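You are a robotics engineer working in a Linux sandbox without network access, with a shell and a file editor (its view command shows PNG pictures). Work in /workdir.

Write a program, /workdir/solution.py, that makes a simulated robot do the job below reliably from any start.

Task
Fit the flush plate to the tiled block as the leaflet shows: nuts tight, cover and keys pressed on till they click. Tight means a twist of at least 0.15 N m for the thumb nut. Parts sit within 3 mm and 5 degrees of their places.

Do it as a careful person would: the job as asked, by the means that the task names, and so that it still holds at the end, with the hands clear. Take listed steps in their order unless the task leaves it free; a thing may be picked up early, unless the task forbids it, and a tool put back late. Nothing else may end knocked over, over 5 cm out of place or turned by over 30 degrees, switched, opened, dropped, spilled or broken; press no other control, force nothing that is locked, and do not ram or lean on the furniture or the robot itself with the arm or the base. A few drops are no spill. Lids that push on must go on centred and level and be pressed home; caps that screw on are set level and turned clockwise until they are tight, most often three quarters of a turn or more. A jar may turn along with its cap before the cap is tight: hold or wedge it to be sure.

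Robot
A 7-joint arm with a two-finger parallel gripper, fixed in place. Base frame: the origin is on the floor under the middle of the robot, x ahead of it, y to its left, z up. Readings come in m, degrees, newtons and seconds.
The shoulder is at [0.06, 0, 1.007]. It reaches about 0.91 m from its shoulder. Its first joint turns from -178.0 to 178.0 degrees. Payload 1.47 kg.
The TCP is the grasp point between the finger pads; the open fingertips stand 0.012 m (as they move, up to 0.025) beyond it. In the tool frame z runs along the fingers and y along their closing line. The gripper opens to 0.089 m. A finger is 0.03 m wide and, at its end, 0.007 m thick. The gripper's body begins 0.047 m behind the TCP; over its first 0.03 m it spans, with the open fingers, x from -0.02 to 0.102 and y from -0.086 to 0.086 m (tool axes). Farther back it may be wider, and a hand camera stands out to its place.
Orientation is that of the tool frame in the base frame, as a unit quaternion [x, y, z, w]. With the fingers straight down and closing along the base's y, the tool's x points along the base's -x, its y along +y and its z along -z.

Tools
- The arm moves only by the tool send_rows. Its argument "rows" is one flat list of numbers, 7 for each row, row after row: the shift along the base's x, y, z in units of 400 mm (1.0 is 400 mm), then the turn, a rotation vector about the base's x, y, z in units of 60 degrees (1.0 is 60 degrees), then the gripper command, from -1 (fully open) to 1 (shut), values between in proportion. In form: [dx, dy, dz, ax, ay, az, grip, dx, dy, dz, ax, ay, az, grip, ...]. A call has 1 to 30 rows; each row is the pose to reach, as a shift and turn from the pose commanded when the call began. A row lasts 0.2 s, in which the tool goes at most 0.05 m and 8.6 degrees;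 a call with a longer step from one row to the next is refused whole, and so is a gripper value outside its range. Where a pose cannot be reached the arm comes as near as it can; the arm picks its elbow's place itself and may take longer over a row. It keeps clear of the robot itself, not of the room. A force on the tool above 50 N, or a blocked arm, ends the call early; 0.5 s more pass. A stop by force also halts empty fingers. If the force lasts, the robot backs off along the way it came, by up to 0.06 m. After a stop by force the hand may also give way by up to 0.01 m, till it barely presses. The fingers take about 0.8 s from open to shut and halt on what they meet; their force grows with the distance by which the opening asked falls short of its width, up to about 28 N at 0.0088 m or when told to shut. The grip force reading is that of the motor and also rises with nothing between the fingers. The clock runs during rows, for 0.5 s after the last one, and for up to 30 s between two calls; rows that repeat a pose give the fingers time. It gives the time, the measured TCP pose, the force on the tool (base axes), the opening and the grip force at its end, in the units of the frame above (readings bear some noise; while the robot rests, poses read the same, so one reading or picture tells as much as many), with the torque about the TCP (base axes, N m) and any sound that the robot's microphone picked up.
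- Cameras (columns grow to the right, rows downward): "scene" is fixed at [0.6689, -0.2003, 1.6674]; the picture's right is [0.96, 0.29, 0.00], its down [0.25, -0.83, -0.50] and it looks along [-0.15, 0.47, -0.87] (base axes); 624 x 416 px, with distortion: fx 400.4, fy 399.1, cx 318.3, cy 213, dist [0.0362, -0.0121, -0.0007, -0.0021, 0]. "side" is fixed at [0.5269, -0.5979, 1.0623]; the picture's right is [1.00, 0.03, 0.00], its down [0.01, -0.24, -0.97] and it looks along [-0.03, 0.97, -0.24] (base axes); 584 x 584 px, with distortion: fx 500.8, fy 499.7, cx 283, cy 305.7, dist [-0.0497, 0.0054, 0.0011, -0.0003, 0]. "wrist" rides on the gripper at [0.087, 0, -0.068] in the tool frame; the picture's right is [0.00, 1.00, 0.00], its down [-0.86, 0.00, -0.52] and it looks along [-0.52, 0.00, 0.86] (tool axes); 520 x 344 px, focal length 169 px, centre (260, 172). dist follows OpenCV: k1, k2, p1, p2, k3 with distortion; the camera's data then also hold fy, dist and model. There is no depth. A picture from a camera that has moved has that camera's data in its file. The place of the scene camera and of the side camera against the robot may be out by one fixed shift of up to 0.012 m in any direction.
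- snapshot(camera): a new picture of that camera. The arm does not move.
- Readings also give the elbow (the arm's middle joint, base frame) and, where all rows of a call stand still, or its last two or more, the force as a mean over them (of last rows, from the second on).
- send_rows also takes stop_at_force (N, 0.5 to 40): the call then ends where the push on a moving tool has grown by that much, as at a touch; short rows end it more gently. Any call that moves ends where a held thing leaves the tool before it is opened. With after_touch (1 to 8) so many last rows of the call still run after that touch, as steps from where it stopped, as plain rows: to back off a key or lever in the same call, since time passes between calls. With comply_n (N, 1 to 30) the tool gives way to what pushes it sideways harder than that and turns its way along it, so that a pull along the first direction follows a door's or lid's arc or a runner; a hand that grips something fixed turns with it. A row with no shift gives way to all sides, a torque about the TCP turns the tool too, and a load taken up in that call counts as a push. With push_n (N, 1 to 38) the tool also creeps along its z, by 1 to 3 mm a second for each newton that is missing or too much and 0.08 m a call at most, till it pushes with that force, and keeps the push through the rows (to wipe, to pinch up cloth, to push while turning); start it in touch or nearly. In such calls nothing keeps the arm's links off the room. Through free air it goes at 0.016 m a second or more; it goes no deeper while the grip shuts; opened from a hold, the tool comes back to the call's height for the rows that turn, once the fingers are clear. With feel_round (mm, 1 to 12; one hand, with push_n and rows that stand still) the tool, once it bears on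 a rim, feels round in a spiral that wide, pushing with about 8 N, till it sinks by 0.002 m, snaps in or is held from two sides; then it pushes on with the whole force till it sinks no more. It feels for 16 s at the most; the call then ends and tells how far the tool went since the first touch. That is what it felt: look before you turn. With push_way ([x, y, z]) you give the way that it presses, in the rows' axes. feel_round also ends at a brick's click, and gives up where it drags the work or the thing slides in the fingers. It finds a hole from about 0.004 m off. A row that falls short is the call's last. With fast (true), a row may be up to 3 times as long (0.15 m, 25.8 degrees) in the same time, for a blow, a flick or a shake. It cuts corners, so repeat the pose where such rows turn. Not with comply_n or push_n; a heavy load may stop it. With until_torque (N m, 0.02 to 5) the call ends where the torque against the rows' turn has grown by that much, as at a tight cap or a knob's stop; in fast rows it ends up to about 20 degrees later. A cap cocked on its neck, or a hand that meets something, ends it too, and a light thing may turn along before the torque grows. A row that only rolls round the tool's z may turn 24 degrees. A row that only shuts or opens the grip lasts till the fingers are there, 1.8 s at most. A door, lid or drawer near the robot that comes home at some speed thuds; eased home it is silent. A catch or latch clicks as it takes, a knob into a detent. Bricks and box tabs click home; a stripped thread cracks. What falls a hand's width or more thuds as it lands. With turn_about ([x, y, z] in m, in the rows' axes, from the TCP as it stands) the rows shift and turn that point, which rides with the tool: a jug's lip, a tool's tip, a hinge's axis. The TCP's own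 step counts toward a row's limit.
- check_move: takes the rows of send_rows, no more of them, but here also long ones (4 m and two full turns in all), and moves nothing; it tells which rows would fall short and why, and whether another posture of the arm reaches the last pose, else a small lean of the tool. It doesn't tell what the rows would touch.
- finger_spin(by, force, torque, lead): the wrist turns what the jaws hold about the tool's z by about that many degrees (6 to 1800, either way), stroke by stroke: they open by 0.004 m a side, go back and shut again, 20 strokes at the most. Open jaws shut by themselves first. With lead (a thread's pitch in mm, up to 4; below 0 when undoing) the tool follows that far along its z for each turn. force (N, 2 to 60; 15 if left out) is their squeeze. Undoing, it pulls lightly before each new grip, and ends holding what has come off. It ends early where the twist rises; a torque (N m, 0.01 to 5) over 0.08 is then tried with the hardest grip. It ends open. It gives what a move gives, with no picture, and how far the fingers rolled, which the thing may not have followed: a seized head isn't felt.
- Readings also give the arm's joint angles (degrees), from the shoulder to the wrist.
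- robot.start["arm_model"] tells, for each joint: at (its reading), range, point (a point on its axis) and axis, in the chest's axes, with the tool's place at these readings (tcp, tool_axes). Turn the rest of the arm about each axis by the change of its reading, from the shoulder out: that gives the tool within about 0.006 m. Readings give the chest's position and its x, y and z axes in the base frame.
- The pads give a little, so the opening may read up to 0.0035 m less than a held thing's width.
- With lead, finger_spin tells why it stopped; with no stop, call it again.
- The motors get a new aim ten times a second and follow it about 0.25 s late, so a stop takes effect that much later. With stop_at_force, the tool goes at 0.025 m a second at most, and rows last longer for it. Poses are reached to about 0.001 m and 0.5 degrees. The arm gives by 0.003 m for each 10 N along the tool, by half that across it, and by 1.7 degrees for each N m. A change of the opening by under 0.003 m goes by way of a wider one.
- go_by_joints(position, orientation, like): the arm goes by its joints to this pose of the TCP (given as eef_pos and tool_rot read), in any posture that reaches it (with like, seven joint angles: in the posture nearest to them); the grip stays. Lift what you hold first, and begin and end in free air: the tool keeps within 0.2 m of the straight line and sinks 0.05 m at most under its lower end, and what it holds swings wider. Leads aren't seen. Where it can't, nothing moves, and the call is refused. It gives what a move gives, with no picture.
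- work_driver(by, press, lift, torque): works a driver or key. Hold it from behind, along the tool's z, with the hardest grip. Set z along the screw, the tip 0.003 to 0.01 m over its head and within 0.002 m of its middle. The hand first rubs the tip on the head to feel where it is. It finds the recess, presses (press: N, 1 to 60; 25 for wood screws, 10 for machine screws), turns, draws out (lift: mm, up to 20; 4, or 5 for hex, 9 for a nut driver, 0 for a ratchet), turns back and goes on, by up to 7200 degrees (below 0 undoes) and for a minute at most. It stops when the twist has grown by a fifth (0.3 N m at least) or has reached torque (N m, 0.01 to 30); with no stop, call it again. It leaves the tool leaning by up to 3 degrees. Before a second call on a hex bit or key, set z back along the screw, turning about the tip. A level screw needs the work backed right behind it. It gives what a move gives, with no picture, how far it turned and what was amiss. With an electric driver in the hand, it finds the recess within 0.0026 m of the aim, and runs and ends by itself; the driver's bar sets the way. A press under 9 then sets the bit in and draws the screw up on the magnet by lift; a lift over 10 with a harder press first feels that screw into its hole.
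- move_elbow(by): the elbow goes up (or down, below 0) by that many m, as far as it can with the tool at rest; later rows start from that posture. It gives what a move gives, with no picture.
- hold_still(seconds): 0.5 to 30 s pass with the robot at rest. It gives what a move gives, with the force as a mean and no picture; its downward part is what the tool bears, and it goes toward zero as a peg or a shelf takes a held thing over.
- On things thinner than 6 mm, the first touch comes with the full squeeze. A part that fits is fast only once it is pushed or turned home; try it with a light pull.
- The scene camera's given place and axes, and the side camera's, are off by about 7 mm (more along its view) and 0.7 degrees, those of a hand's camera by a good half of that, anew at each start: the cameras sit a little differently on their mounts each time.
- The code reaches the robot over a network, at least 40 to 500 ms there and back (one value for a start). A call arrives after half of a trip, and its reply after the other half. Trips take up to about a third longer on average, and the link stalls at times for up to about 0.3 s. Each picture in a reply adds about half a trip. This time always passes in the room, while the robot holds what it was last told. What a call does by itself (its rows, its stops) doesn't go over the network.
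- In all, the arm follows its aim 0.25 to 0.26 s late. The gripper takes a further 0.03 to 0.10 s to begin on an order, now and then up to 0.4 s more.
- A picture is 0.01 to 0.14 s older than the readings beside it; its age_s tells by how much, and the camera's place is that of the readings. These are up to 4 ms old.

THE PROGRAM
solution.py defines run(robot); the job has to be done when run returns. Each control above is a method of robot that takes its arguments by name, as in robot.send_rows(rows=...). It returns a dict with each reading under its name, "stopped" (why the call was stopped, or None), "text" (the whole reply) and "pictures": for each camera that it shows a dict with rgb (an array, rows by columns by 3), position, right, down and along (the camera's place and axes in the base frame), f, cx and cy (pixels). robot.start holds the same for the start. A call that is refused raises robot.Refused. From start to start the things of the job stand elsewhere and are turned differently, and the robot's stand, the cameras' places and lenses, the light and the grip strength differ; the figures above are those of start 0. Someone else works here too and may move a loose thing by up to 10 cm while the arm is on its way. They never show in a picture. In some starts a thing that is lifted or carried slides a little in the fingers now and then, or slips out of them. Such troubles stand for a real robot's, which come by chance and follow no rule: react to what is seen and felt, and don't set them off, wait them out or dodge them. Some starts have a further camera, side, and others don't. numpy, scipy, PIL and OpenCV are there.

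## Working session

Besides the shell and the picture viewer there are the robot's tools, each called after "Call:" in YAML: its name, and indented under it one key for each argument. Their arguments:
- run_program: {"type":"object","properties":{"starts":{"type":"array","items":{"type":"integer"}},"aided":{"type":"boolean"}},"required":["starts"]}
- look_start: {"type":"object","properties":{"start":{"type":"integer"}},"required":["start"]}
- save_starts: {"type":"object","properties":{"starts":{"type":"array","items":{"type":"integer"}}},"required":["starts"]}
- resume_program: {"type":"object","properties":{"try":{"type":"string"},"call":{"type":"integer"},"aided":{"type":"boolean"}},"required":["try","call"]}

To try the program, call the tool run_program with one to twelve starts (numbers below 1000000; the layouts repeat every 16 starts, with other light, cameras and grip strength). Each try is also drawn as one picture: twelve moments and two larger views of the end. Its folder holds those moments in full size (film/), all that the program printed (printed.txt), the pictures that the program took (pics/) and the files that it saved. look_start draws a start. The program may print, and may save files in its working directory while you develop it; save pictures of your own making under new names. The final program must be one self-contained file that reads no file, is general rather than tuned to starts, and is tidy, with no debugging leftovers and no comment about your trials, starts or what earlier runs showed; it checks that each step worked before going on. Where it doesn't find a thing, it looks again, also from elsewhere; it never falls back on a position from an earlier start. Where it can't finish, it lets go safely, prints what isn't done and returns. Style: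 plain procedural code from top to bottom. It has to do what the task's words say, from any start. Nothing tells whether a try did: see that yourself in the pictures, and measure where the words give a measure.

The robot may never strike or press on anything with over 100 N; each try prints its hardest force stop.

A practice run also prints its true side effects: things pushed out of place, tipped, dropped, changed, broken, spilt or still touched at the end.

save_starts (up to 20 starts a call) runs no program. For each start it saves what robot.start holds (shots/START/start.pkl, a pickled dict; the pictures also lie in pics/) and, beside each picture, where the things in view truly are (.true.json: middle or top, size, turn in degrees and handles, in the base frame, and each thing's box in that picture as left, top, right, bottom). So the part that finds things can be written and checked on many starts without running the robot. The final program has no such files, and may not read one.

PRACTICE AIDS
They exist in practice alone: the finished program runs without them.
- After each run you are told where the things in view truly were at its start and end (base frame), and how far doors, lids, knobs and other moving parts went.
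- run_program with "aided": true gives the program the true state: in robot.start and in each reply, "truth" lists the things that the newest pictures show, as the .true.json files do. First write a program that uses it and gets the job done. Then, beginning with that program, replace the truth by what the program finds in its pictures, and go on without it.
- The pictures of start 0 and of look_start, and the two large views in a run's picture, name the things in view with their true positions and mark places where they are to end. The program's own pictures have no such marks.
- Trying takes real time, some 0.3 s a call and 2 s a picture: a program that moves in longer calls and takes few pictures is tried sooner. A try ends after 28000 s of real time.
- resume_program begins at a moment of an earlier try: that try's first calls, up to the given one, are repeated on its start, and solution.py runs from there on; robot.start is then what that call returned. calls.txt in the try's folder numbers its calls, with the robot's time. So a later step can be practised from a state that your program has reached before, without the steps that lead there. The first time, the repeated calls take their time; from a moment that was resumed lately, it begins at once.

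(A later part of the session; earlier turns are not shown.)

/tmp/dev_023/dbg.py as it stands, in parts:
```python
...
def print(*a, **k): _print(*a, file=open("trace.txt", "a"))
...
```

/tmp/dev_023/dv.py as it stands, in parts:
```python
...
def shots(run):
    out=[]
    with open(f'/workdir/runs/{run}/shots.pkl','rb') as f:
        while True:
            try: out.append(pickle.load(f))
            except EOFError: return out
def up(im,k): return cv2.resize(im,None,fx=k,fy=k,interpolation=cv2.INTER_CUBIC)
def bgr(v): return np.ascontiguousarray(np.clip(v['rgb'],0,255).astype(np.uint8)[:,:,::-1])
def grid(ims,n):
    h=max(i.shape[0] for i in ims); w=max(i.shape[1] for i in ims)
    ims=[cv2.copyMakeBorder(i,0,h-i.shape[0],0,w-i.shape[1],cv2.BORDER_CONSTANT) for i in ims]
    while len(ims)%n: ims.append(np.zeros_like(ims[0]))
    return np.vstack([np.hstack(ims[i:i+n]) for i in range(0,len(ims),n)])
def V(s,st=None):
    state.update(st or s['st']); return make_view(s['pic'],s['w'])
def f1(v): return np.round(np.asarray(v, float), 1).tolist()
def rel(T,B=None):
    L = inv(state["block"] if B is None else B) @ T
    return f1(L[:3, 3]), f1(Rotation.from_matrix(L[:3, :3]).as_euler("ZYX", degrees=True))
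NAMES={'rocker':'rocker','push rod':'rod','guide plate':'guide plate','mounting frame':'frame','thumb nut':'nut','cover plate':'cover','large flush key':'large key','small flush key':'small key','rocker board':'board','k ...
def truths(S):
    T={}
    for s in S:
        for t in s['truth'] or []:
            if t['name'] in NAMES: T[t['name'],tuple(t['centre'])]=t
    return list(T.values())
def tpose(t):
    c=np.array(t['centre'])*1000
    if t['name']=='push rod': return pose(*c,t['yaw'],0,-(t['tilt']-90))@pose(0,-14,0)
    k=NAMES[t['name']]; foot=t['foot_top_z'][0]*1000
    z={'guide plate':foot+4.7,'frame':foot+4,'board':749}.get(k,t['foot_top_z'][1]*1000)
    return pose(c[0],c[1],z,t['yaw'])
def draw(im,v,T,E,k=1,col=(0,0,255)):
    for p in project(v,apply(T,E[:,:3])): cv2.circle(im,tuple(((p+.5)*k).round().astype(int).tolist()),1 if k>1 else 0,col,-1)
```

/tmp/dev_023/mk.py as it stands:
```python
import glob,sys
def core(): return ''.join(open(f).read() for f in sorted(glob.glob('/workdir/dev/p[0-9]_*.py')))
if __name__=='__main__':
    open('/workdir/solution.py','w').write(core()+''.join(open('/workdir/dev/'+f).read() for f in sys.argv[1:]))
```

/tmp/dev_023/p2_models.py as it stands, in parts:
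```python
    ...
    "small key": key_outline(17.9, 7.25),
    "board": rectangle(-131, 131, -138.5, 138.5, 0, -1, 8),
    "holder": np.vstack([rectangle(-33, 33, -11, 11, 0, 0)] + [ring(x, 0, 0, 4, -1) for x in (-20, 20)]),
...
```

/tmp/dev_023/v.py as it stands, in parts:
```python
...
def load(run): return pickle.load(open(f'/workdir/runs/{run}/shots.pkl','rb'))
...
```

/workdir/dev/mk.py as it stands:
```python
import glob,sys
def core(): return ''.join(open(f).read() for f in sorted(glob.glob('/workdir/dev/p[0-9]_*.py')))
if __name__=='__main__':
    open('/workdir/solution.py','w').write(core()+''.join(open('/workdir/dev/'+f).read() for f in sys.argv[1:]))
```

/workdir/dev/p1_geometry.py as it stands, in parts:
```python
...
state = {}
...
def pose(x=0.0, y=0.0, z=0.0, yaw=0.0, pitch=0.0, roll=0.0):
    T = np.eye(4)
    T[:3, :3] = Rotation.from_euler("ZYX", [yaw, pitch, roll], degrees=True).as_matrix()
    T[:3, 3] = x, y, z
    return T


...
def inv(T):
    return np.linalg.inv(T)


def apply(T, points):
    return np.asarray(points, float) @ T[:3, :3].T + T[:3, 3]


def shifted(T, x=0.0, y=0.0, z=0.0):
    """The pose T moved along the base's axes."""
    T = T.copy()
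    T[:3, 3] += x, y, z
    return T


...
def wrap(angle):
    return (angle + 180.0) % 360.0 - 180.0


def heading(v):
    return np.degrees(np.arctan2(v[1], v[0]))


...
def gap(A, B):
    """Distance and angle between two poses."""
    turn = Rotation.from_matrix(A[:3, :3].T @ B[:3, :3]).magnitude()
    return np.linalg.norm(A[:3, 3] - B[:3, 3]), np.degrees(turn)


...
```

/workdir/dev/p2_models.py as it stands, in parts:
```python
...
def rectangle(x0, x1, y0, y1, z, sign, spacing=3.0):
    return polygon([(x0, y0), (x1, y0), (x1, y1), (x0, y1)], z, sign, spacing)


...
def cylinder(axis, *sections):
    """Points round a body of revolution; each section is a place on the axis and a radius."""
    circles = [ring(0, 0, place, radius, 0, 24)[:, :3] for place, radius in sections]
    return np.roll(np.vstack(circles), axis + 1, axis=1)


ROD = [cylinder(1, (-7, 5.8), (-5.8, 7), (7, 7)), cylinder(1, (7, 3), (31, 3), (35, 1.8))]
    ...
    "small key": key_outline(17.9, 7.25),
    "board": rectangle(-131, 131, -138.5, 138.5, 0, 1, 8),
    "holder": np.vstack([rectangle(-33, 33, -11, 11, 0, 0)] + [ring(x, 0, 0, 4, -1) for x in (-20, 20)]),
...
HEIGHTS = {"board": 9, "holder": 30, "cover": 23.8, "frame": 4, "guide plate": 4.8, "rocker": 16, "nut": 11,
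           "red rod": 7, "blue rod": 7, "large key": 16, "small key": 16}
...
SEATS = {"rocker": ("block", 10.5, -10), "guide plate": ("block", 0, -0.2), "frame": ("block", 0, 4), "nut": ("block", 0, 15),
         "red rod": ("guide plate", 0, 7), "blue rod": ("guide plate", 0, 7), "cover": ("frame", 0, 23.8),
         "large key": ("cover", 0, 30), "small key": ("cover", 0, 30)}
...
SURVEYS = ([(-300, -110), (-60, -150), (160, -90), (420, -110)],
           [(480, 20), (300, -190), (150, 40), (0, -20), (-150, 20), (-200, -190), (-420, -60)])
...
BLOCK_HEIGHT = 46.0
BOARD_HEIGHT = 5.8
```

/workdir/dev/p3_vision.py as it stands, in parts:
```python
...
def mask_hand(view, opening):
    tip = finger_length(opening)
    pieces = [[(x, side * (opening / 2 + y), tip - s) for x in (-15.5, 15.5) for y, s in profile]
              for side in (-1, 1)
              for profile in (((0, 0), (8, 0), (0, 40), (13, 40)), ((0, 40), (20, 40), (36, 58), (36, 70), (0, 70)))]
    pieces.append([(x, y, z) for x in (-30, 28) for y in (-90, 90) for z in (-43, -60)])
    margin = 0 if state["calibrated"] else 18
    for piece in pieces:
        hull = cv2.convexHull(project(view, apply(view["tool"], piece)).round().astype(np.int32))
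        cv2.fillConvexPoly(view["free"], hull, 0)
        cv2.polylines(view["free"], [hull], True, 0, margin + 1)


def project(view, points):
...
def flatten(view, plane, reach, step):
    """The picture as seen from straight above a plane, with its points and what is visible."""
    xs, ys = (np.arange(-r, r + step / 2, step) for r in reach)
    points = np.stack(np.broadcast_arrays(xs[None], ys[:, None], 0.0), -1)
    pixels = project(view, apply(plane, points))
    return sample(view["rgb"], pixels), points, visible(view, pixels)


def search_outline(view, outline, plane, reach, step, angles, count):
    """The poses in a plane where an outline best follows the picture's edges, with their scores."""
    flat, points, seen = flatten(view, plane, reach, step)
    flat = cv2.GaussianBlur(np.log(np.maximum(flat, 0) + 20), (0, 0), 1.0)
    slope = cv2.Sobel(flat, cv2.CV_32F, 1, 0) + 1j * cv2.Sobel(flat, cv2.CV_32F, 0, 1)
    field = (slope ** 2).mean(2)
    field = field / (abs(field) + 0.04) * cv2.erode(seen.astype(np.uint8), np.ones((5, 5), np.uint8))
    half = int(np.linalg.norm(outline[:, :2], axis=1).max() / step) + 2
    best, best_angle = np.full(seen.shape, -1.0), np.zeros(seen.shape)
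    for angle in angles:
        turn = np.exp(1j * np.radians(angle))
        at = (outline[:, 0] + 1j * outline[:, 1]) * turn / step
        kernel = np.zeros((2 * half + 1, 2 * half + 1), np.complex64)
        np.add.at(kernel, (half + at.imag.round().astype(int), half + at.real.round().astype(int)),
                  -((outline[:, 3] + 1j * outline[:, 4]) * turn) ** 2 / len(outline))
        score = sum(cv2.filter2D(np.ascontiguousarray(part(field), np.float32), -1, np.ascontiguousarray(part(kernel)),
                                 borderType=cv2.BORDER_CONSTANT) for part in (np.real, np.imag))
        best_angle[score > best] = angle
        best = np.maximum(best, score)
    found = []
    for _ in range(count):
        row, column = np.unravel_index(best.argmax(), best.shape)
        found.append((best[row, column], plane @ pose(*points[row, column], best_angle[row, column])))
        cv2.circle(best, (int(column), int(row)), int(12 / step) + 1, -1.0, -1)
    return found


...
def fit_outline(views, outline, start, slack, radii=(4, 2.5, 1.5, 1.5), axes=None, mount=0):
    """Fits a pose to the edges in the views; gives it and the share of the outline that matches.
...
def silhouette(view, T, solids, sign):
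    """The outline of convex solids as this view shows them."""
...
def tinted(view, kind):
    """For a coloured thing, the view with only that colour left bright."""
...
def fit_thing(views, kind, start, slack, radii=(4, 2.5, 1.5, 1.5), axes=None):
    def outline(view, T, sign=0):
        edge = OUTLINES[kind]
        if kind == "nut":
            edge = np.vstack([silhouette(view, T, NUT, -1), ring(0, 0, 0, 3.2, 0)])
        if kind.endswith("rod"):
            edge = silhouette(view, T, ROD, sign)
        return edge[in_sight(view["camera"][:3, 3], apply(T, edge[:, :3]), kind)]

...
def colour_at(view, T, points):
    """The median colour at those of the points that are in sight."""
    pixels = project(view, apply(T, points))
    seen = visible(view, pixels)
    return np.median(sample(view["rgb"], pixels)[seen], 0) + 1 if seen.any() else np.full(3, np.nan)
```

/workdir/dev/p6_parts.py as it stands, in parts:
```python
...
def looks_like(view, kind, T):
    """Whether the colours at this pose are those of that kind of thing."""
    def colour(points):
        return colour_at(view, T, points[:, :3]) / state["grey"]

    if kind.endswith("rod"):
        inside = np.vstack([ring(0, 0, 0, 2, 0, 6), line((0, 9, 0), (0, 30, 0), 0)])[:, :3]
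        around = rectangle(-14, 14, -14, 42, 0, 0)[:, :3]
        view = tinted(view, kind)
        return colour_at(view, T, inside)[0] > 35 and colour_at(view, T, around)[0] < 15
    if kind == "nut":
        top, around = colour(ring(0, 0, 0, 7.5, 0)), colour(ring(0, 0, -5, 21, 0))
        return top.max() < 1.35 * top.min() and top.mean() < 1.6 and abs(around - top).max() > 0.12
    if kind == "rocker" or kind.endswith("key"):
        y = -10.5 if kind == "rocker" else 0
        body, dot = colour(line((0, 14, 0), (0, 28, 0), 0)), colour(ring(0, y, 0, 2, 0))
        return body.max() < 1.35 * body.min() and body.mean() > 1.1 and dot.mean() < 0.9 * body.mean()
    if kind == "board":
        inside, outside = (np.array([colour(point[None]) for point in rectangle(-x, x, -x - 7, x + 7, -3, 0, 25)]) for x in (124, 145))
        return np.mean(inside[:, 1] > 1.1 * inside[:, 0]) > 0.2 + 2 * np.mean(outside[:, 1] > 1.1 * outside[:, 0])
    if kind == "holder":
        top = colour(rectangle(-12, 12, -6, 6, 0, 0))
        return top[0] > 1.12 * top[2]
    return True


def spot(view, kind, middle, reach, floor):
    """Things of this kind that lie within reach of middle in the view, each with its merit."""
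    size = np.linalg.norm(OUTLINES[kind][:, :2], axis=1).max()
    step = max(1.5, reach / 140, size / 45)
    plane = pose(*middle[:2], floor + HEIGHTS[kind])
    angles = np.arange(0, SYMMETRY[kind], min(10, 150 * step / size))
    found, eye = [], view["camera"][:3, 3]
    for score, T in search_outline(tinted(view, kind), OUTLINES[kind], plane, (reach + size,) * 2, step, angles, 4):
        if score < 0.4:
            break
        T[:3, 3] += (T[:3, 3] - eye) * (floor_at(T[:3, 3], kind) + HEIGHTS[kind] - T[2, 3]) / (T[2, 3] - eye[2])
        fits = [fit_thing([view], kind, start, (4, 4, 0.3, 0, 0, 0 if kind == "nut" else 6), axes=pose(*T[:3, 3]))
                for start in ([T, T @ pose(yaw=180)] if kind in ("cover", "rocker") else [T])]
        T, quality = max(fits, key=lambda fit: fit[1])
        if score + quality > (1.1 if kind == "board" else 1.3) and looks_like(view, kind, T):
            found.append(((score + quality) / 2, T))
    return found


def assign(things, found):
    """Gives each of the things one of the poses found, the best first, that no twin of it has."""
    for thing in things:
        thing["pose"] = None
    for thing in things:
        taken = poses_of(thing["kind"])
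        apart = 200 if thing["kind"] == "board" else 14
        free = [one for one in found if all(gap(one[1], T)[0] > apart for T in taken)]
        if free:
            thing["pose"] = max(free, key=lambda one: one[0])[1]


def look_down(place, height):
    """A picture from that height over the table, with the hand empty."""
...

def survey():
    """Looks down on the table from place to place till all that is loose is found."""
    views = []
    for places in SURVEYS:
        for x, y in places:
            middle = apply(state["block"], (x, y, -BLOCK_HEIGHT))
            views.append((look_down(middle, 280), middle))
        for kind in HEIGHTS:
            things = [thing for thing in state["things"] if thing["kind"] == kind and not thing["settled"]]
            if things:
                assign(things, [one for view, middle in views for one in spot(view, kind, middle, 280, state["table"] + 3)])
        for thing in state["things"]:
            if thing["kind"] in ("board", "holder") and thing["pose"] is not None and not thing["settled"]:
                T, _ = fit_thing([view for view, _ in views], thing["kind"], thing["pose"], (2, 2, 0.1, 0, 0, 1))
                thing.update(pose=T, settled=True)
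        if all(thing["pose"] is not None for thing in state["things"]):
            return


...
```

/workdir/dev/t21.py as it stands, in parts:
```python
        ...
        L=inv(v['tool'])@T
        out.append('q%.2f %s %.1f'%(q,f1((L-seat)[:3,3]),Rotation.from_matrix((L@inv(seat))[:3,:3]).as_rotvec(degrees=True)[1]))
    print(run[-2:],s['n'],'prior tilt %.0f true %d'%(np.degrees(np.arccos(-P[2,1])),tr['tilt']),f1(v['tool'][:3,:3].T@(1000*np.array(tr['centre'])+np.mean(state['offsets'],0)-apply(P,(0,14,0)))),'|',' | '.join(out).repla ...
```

View /tmp/a.png

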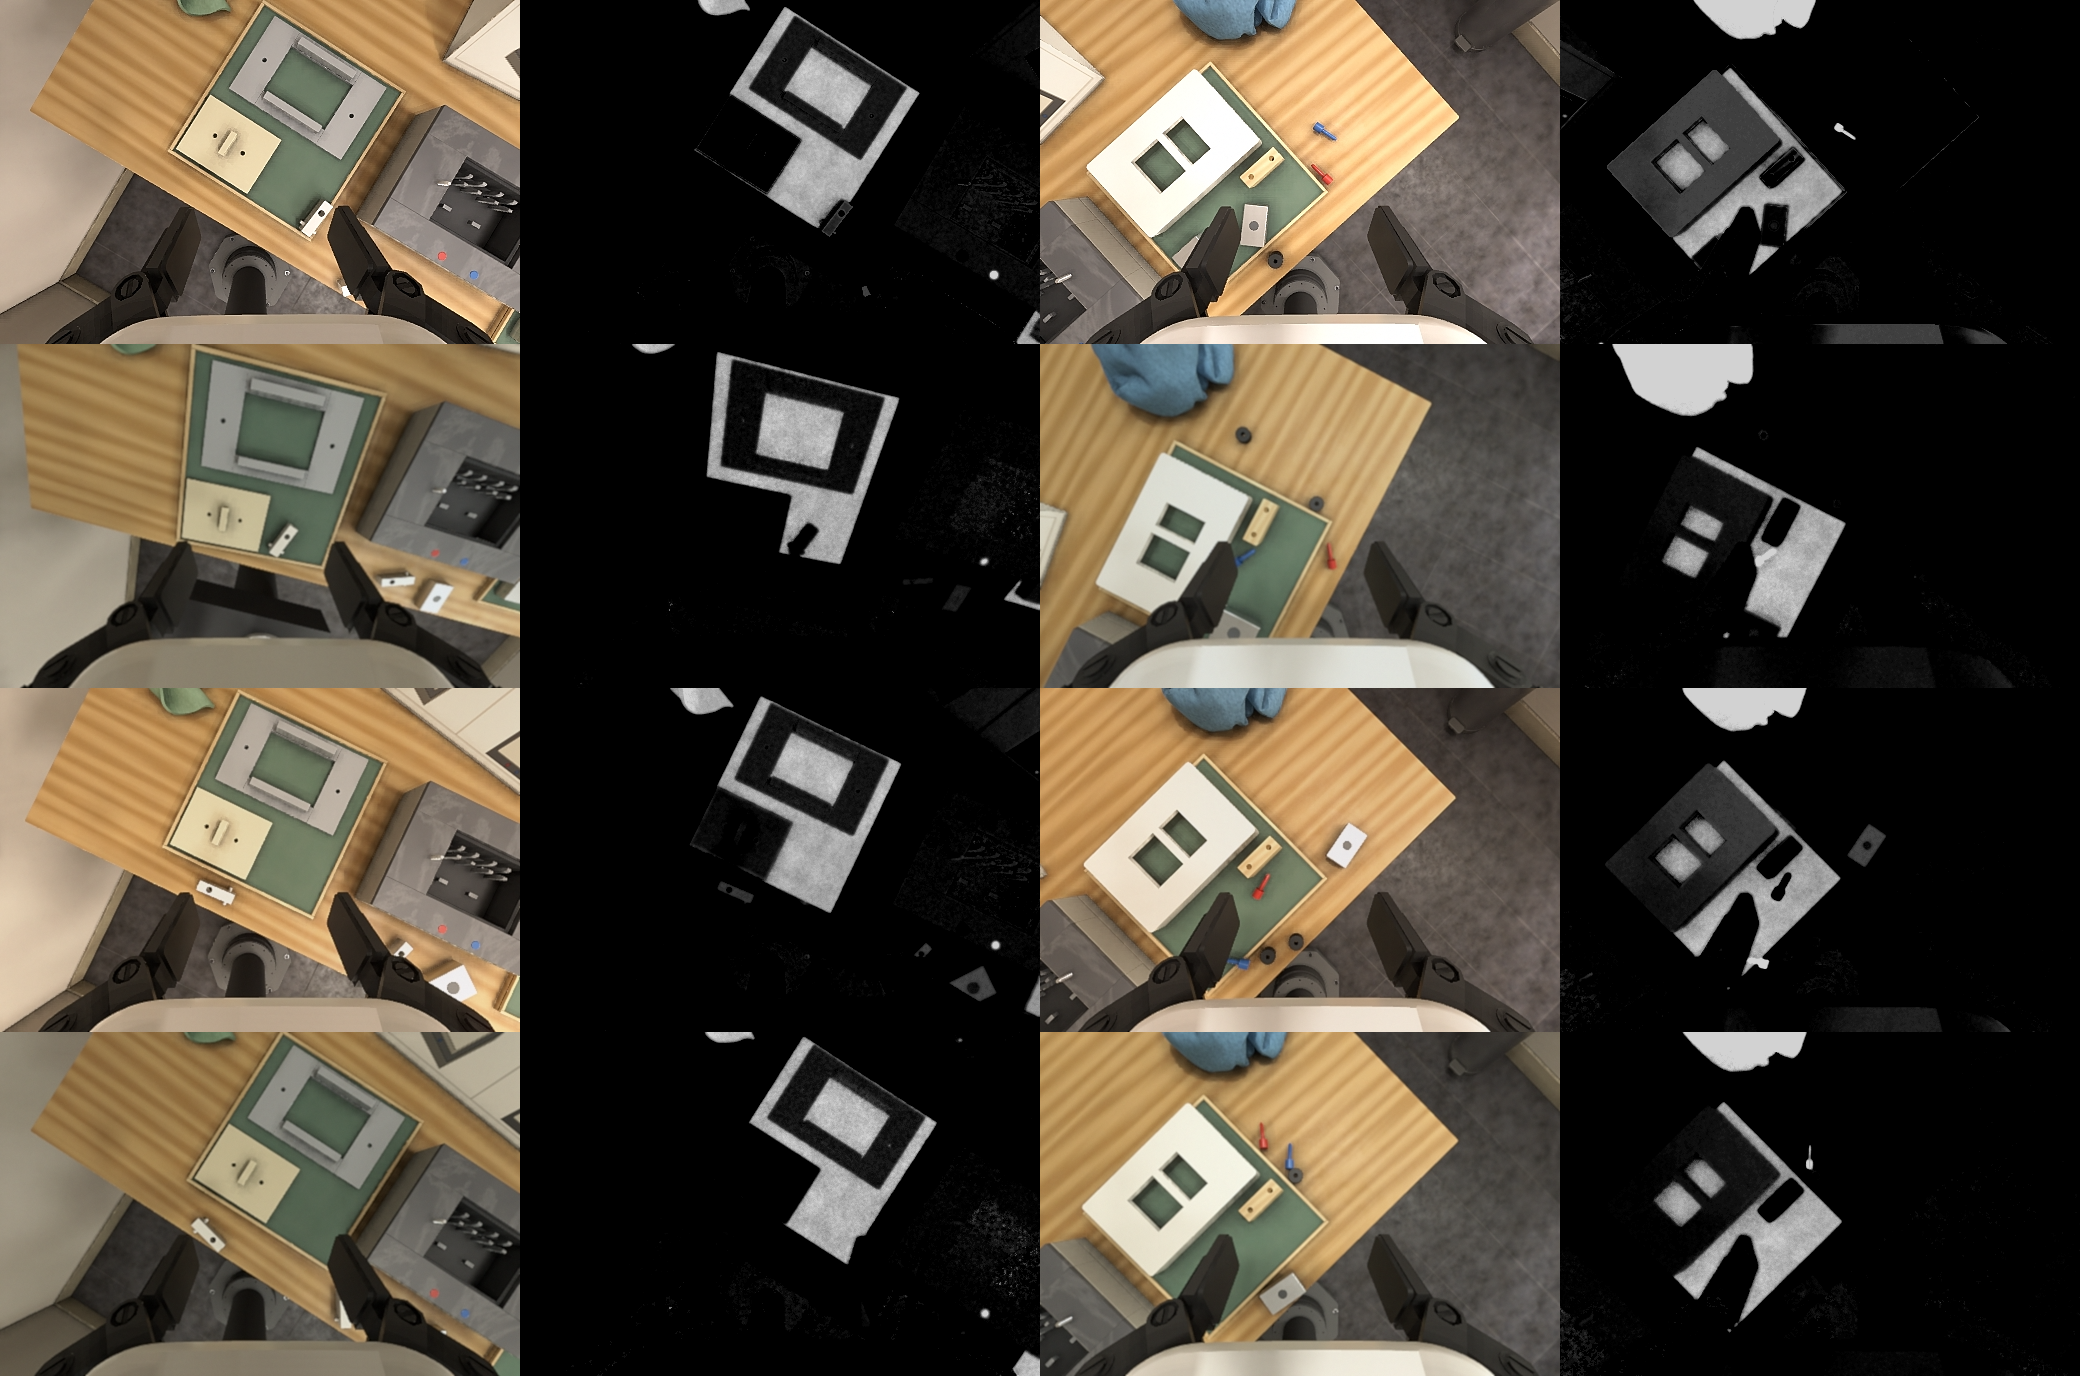

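```bash
cd /workdir/dev; python3 - <<'EOF'
def sub(f,a,b):
    s=open(f).read(); assert s.count(a)==1,(f,a,s.count(a)); open(f,'w').write(s.replace(a,b))
# shared peak picking
sub('p3_vision.py','''    best, best_angle = np.full(seen.shape, -1.0), np.zeros(seen.shape)
    for angle in angles:
        turn = np.exp(1j * np.radians(angle))
        at = (outline[:, 0] + 1j * outline[:, 1]) * turn / step
        kernel = np.zeros((2 * half + 1, 2 * half + 1), np.complex64)
        np.add.at(kernel, (half + at.imag.round().astype(int), half + at.real.round().astype(int)),
                  -((outline[:, 3] + 1j * outline[:, 4]) * turn) ** 2 / len(outline))
        score = sum(cv2.filter2D(np.ascontiguousarray(part(field), np.float32), -1, np.ascontiguousarray(part(kernel)),
                                 borderType=cv2.BORDER_CONSTANT) for part in (np.real, np.imag))
        best_angle[score > best] = angle
        best = np.maximum(best, score)
    found = []
    for _ in range(count):
        row, column = np.unravel_index(best.argmax(), best.shape)
        found.append((best[row, column], plane @ pose(*points[row, column], best_angle[row, column])))
        cv2.circle(best, (int(column), int(row)), int(12 / step) + 1, -1.0, -1)
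    return found
''','''    scores = {}
    for angle in angles:
        turn = np.exp(1j * np.radians(angle))
        at = (outline[:, 0] + 1j * outline[:, 1]) * turn / step
        kernel = np.zeros((2 * half + 1, 2 * half + 1), np.complex64)
        np.add.at(kernel, (half + at.imag.round().astype(int), half + at.real.round().astype(int)),
                  -((outline[:, 3] + 1j * outline[:, 4]) * turn) ** 2 / len(outline))
        scores[angle] = correlate(field.real, kernel.real) + correlate(field.imag, kernel.imag)
    return best_poses(scores, plane, points, count, 12 + step)
''')
sub('p3_vision.py','''def search_outline(''','''def correlate(image, kernel):
    return cv2.filter2D(np.ascontiguousarray(image, np.float32), -1, np.ascontiguousarray(kernel, np.float32),
                        borderType=cv2.BORDER_CONSTANT)


def best_poses(scores, plane, points, count, apart):
    """The highest scores that lie that far apart, with their poses; scores has a map for each angle."""
    best, found = np.max(list(scores.values()), 0), []
    for _ in range(count):
        at = np.unravel_index(best.argmax(), best.shape)
        found.append((best[at], plane @ pose(*points[at], max(scores, key=lambda angle: scores[angle][at]))))
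        best[np.linalg.norm(points - points[at], axis=2) < apart] = -1
    return found


def search_outline(''')
sub('p6_parts.py','''    if kind == "board":
        inside, outside = (np.array([colour(point[None]) for point in rectangle(-x, x, -x - 7, x + 7, -3, 0, 25)]) for x in (124, 145))
        return np.mean(inside[:, 1] > 1.1 * inside[:, 0]) > 0.2 + 2 * np.mean(outside[:, 1] > 1.1 * outside[:, 0])
''','')
sub('p6_parts.py','(1.1 if kind == "board" else 1.3)','1.3')
sub('p6_parts.py','''def assign(''','''def spot_boards(views):
    """The places where green felt fills a board's outline, each with its merit."""
    views = [tinted(view, "board") for view in views]
    plane = state["block"] @ pose(z=BOARD_HEIGHT - BLOCK_HEIGHT)
    flats, points, seen = (np.array(part) for part in zip(*[flatten(view, plane, (640, 360), 4) for view in views]))
    green = ((flats[..., 0] > 35) & seen).sum(0) / np.maximum(seen.sum(0), 1)
    offsets = 4 * (np.arange(-56, 57) + 1j * np.arange(-56, 57)[:, None])
    scores = {}
    for angle in range(0, 180, 2):
        local = offsets * np.exp(-1j * np.radians(angle))
        outside = np.maximum(abs(local.real) - 131, abs(local.imag) - 138.5)
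        scores[angle] = correlate(green, (outside < 0) - 3.0 * (abs(outside - 13) < 11)) / (outside < 0).sum()
    fits = [fit_thing(views, "board", shifted(T, z=HEIGHTS["board"] - BOARD_HEIGHT), (3, 3, 0.1, 0, 0, 2), (3, 2, 1.5, 1.5))
            for score, T in best_poses(scores, plane, points[0], 3, 220) if score > 0.25]
    return [(quality, T) for T, quality in fits if quality > 0.4]


def assign(''')
sub('p6_parts.py','''        apart = 200 if thing["kind"] == "board" else 14
        free = [one for one in found if all(gap(one[1], T)[0] > apart for T in taken)]''','''        free = [one for one in found if all(gap(one[1], T)[0] > 14 for T in taken)]''')
sub('p6_parts.py','''    """Looks down on the table from place to place till all that is loose is found."""
    views = []
    for places in SURVEYS:
        for x, y in places:
            middle = apply(state["block"], (x, y, -BLOCK_HEIGHT))
            views.append((look_down(middle, 280), middle))
        for kind in HEIGHTS:
            things = [thing for thing in state["things"] if thing["kind"] == kind and not thing["settled"]]
            if things:
                assign(things, [one for view, middle in views for one in spot(view, kind, middle, 280, state["table"] + 3)])
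        for thing in state["things"]:
            if thing["kind"] in ("board", "holder") and thing["pose"] is not None and not thing["settled"]:
                T, _ = fit_thing([view for view, _ in views], thing["kind"], thing["pose"], (2, 2, 0.1, 0, 0, 1))
                thing.update(pose=T, settled=True)
        if all(thing["pose"] is not None for thing in state["things"]):
            return
''','''    """Looks down on the table from place to place till all that is loose is found."""
    views, middles = [], []
    for places in SURVEYS:
        for x, y in places:
            middles.append(apply(state["block"], (x, y, -BLOCK_HEIGHT)))
            views.append(look_down(middles[-1], 280))
        spot_all(views, middles)
        if all(thing["pose"] is not None for thing in state["things"]):
            return
''')
sub('p6_parts.py','''def survey():''','''def spot_all(views, middles):
    """Finds all loose things in the views, the larger first. Boards and holder are then settled."""
    for kind in HEIGHTS:
        things = [thing for thing in state["things"] if thing["kind"] == kind and not thing["settled"]]
        if things:
            assign(things, spot_boards(views) if kind == "board" else
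                   [one for view, middle in zip(views, middles) for one in spot(view, kind, middle, 280, state["table"] + 3)])
        for thing in things:
            thing["settled"] = kind not in SEATS and thing["pose"] is not None


def survey():''')
EOF
cat > t24.py <<'EOF'
# offline survey check against the truth
from dv import *
def trace(*a): pass
for run in sys.argv[2:]:
    A=shots(run); S=[s for s in A if s['tag'] is None and s['st'].get('calibrated')][:4]
    if len(S)<4: continue
    views=[V(s) for s in S]
    for t in state['things']: t['settled']=False; t['pose']=None
    TR=truths(S); t0=time.time(); out=[]
    mids=[apply(state['block'],(x,y,-46)) for x,y in SURVEYS[0]]
    if sys.argv[1]=='b':
        for q,T in spot_boards(views):
            bs=[tpose(t) for t in truths(A) if NAMES[t['name']]=='board']
            L=inv(min(bs,key=lambda B:gap(B,T)[0]))@shifted(T,*-np.mean(state['offsets'],0))
            out.append('q%.2f %s %.1f'%(q,f1(L[:2,3]),wrap(2*heading(L[:,0]))/2))
    else:
        spot_all(views,mids)
        for t in state['things']:
            k=t['kind']
            if k=='holder': 
                if t['pose'] is None: out.append('holder None')
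                continue
            if t['pose'] is None: out.append(k+' None'); continue
            c=apply(t['pose'],(0,14,0)) if 'rod' in k else t['pose'][:3,3]
            d=min([np.linalg.norm(c[:2]-1000*np.array(u['centre'][:2])) for u in truths(A[:14]) if NAMES[u['name']]==k.replace('red ','').replace('blue ','')]+[999])
            if d>3.5: out.append('%s off %.0f'%(k,d))
    print(run,'%.0fs'%(time.time()-t0),*out,sep=' | ')
EOF
python3 t24.py b $(cd ../runs; ls -d 023_* 024_*)
```

```text
023_start16 | 1s | q0.51 [2.7, 2.4] -0.1 | q0.57 [-2.6, 2.8] 0.2
023_start17 | 0s | q0.51 [2.7, 3.1] -0.1 | q0.40 [-3.2, 2.7] 0.2
023_start19 | 0s
023_start20 | 1s | q0.49 [3.4, 2.6] -0.2
023_start24 | 0s | q0.49 [-3.0, -3.9] -0.1
023_start29 | 0s | q0.49 [1.9, 1.4] -0.2 | q0.46 [-2.7, 2.8] -0.5
024_start33 | 0s | q0.48 [2.7, 3.4] -0.0
024_start34 | 0s | q0.48 [-3.5, -4.8] -0.3 | q0.46 [3.0, 3.2] -0.0
024_start35 | 1s | q0.53 [2.2, 2.6] 0.1
024_start36 | 0s | q0.47 [2.6, 2.9] -0.0 | q0.43 [-3.6, 2.1] -0.3
024_start37 | 0s | q0.42 [-2.5, 3.3] 0.1
024_start41 | 0s | q0.54 [-2.8, -3.4] 0.1
024_start42 | 0s | q0.41 [-2.4, 3.1] -0.1 | q0.60 [2.9, 2.2] -0.1
024_start44 | 0s | q0.45 [-3.4, 2.5] 0.0 | q0.48 [-3.5, -4.4] -0.4
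024_start45 | 1s | q0.60 [0.6, 0.4] -0.1 | q0.49 [-2.6, 3.1] -0.5
024_start46 | 1s | q0.54 [3.2, 3.1] -0.0
024_start47 | 1s | q0.60 [0.3, 0.9] 0.1
```

```bash
cd /workdir/dev; python3 - <<'EOF'
def sub(f,a,b):
    s=open(f).read(); assert s.count(a)==1,(f,a,s.count(a)); open(f,'w').write(s.replace(a,b))
sub('p2_models.py','rectangle(-131, 131, -138.5, 138.5, 0, 1, 8)','rectangle(-131, 131, -138.5, 138.5, 0, -1, 8)')
sub('p6_parts.py','''    views = [tinted(view, "board") for view in views]
''','')
sub('p6_parts.py','''    flats, points, seen = (np.array(part) for part in zip(*[flatten(view, plane, (640, 360), 4) for view in views]))''','''    flats, points, seen = map(np.array, zip(*[flatten(tinted(view, "board"), plane, (640, 360), 4) for view in views]))''')
sub('p6_parts.py','np.maximum(abs(local.real) - 131, abs(local.imag) - 138.5)','np.maximum(abs(local.real) - 128, abs(local.imag) - 135.5)')
sub('p6_parts.py','(3, 3, 0.1, 0, 0, 2), (3, 2, 1.5, 1.5))','(3, 3, 0.1, 0, 0, 2))')
sub('p6_parts.py','for T, quality in fits if quality > 0.4]','for T, quality in fits if quality > 0.4] + trace([round(s,2) for s,_ in best_poses(scores, plane, points[0], 3, 220)])')
EOF
sed -i 's/^def trace(\*a): pass/def trace(*a): print(f1(10*np.array(a[0])),end=" "); return []/' t24.py; python3 t24.py b $(cd ../runs; ls -d 023_* 024_*); python3 -c "
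import json,glob
for t in json.load(open(glob.glob('/workdir/shots/0/pics/*scene.true.json')[0]))['things']:
    if 'board' in t['name']: print(t)"
```

```text
{'name': 'key board', 'centre': [0.686, 0.191, 0.758], 'size': [0.27, 0.285, 0.036], 'yaw': -45.0, 'tilt': 0, 'foot_top_z': [0.74, 0.776], 'box': [299, 202, 457, 345]}Traceback (most recent call last):
  File "/workdir/dev/t24.py", line 12, in <module>
    for q,T in spot_boards(views):
               ~~~~~~~~~~~^^^^^^^
  File "<string>", line 731, in spot_boards
NameError: name 'trace' is not defined. Did you mean: 'travel'? Or did you forget to import 'trace'?
```

```bash
cd /workdir/dev; cat >> dv.py <<'EOF'
VERB=[False]
def trace(*a):
    if VERB[0]: print('   ',*[rel(x) if isinstance(x,np.ndarray) and x.shape==(4,4) else round(float(x),2) if isinstance(x,(float,np.floating)) else x for x in a])
    return []
def truth(*a): pass
def held_truth(*a): return ()
EOF
sed -i 's/^def trace.*$//' t24.py; sed -i 's/ + trace(\[round(s,2).*$//' p6_parts.py; sed -i 's/^    return \[(quality, T) for T, quality in fits if quality > 0.4\]/    trace("boards", f1([10 * s for s, _ in best_poses(scores, plane, points[0], 3, 220)]))\n&/' p6_parts.py; sed -i 's/^from dv import \*/&\nVERB[0]=sys.argv[1]=="b"/' t24.py; python3 t24.py b $(cd ../runs; ls -d 023_* 024_*) | paste - -
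```

```text
    boards [4.6, 4.2, 1.1]	023_start16 | 0s | q0.66 [-0.0, -0.4] -0.0 | q0.98 [0.8, -0.2] 0.1
    boards [5.0, 4.5, 2.5]	023_start17 | 0s | q0.71 [0.1, 0.3] 0.1 | q0.91 [0.2, -0.3] 0.2
    boards [4.4, 4.0, 1.3]	023_start19 | 0s | q0.87 [0.6, 0.2] 0.1 | q0.64 [-0.1, -0.4] -0.0
    boards [4.6, 4.2, 1.6]	023_start20 | 0s | q0.67 [0.6, -0.3] -0.1 | q0.92 [0.3, -0.5] -0.6
    boards [4.9, 4.4, 2.2]	023_start24 | 0s | q0.56 [0.1, -0.3] 0.2 | q0.92 [0.0, -0.3] -0.1
    boards [4.6, 4.2, 1.2]	023_start29 | 0s | q0.69 [0.7, -0.0] -0.0 | q0.98 [0.6, -0.6] -0.5
    boards [5.1, 4.5, 2.6]	024_start33 | 0s | q0.74 [-0.3, 0.2] 0.0 | q0.94 [-0.0, -0.6] 0.0
    boards [4.5, 3.7, 1.2]	024_start34 | 0s | q0.97 [0.6, -0.0] -0.4 | q0.66 [-0.4, -0.3] -0.0
    boards [4.5, 3.9, 1.3]	024_start35 | 0s | q0.91 [0.5, -0.2] 0.2 | q0.68 [-0.4, -0.1] 0.1
    boards [4.8, 4.4, 1.9]	024_start36 | 1s | q0.67 [-0.1, 0.1] 0.0 | q0.97 [-0.3, -0.9] -0.4
    boards [4.4, 4.2, 2.0]	024_start37 | 0s | q0.96 [0.1, -0.7] -0.2 | q0.69 [0.3, 0.0] 0.1
    boards [4.6, 4.6, 1.5]	024_start41 | 0s | q0.62 [0.8, 0.1] -0.0 | q0.95 [0.4, 0.4] -0.0
    boards [4.4, 4.3, 2.0]	024_start42 | 0s | q0.99 [0.7, 0.1] -0.3 | q0.73 [0.2, -0.5] -0.0
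    boards [4.9, 4.3, 1.3]	024_start44 | 0s | q0.68 [0.1, -0.9] -0.0 | q0.95 [0.1, -0.4] -0.5
    boards [4.6, 4.2, 1.3]	024_start45 | 0s | q0.64 [0.7, -0.0] -0.0 | q0.93 [0.6, -0.4] -0.5
    boards [4.5, 4.3, 2.8]	024_start46 | 1s | q0.71 [0.5, 0.1] -0.1 | q0.86 [0.6, -0.7] -0.3
    boards [4.9, 4.5, 1.9]	024_start47 | 0s | q0.72 [0.6, 0.3] 0.2 | q0.97 [0.9, -0.1] -0.0
```

```bash
cd /workdir/dev; python3 - <<'EOF'
def sub(f,a,b):
    s=open(f).read(); assert s.count(a)==1,(f,a,s.count(a)); open(f,'w').write(s.replace(a,b))
sub('p6_parts.py','''    trace("boards", f1([10 * s for s, _ in best_poses(scores, plane, points[0], 3, 220)]))\n''','')
sub('p6_parts.py','points[0], 3, 220) if score > 0.25]','points[0], 2, 220) if score > 0.3]')
EOF
cat > t25.py <<'EOF'
from dv import *
ims=[]
for run in sys.argv[1:]:
  for s in shots(run):
    if not s['st'].get('held') or 'rod' not in s['tag']: continue
    v=V(s); thing,seat=state['held']; P=v['tool']@seat; kind=thing['kind']
    if abs(P[2,1])<.7: continue
    tr=min([t for t in s['truth'] if t['name']=='push rod'],key=lambda t:np.linalg.norm(1000*np.array(t['centre'])-apply(P,(0,14,0))))
    out=[]
    for turn in (0,-30,-15,15,30):
        T,q=fit_outline([v],lambda v,T:silhouette(v,T,ROD,0),P@pose(roll=turn),(.3,.5,.5,1.5,0,.3),(2,1.5,1.5))
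        out.append('%.2f'%q)
    tv=tinted(v,kind)
    out.append('tint %.0f %.0f'%(colour_at(tv,P,cylinder(1,(-7,3)))[0],colour_at(tv,P,cylinder(1,(-7,5)))[0]))
    print(len(ims),run[-2:],s['n'],kind[:3],'tilt',tr['tilt'],*out)
    im=up(bgr(v),4); draw(im,v,P,silhouette(v,P,ROD,1),4,(0,255,0)); p=project(v,apply(P,(0,8,0))); im=cv2.getRectSubPix(im,(140,230),(float(p[0]*4),float(p[1]*4))); cv2.putText(im,str(len(ims)),(3,16),0,.6,(0,255,255),1); ims.append(im)
cv2.imwrite('/tmp/a.png',grid(ims,14))
EOF
python3 t25.py $(cd ../runs; ls -d 023_start16 023_start20 024_*)
```

```text
0 16 197 red tilt 5 0.71 0.18 0.00 0.52 0.51 tint 71 71
1 20 239 red tilt 1 0.38 0.00 0.60 0.36 0.35 tint 71 71
2 20 244 red tilt 6 0.66 0.58 0.00 0.59 0.49 tint 71 71
3 33 155 red tilt 1 0.76 0.55 0.52 0.51 0.38 tint 14 23
4 33 182 blu tilt 1 0.79 0.00 0.49 0.41 0.49 tint 71 71
5 34 144 red tilt 1 0.65 0.55 0.48 0.45 0.31 tint 26 33
6 34 173 blu tilt 1 0.94 0.00 0.52 0.38 0.47 tint 71 71
7 35 181 red tilt 1 0.85 0.55 0.67 0.63 0.49 tint 23 40
8 35 224 blu tilt 4 0.84 0.45 0.57 0.51 0.76 tint 71 71
9 35 229 blu tilt 4 0.67 0.45 0.64 0.55 0.64 tint 71 71
10 35 235 blu tilt 15 0.61 0.55 0.16 0.47 0.57 tint 71 71
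11 35 241 blu tilt 34 0.50 0.55 0.17 0.69 0.47 tint 71 71
12 35 270 blu tilt 1 0.71 0.27 0.64 0.64 0.63 tint 71 71
13 36 144 red tilt 1 0.94 0.55 0.47 0.76 0.49 tint 21 28
14 36 169 blu tilt 1 0.56 0.27 0.53 0.66 0.47 tint 71 71
15 37 160 red tilt 1 0.53 0.36 0.34 0.40 0.34 tint 21 24
16 37 188 blu tilt 0 0.50 0.00 0.59 0.48 0.52 tint 71 71
17 41 138 red tilt 1 0.70 0.08 0.70 0.73 0.44 tint 23 16
18 41 164 blu tilt 1 0.74 0.00 0.50 0.54 0.36 tint 71 71
19 42 143 red tilt 1 0.82 0.64 0.44 0.67 0.44 tint 1 7
20 42 167 blu tilt 0 0.82 0.09 0.50 0.48 0.51 tint 71 71
21 44 151 red tilt 1 0.88 0.00 0.38 0.54 0.42 tint 5 7
22 44 196 blu tilt 1 0.38 0.00 0.46 0.32 0.42 tint 71 71
23 46 187 red tilt 1 0.41 0.00 0.44 0.31 0.33 tint 25 39
24 46 211 red tilt 1 0.44 0.45 0.31 0.40 0.47 tint 28 33
25 46 257 blu tilt 0 0.38 0.00 0.88 0.43 0.47 tint 71 71
26 46 283 blu tilt 8 0.43 0.25 0.06 0.44 0.45 tint 71 27
27 47 178 red tilt 1 0.97 0.55 0.54 0.56 0.53 tint 4 14
28 47 223 blu tilt 0 0.62 0.36 0.50 0.50 0.57 tint 71 71
```

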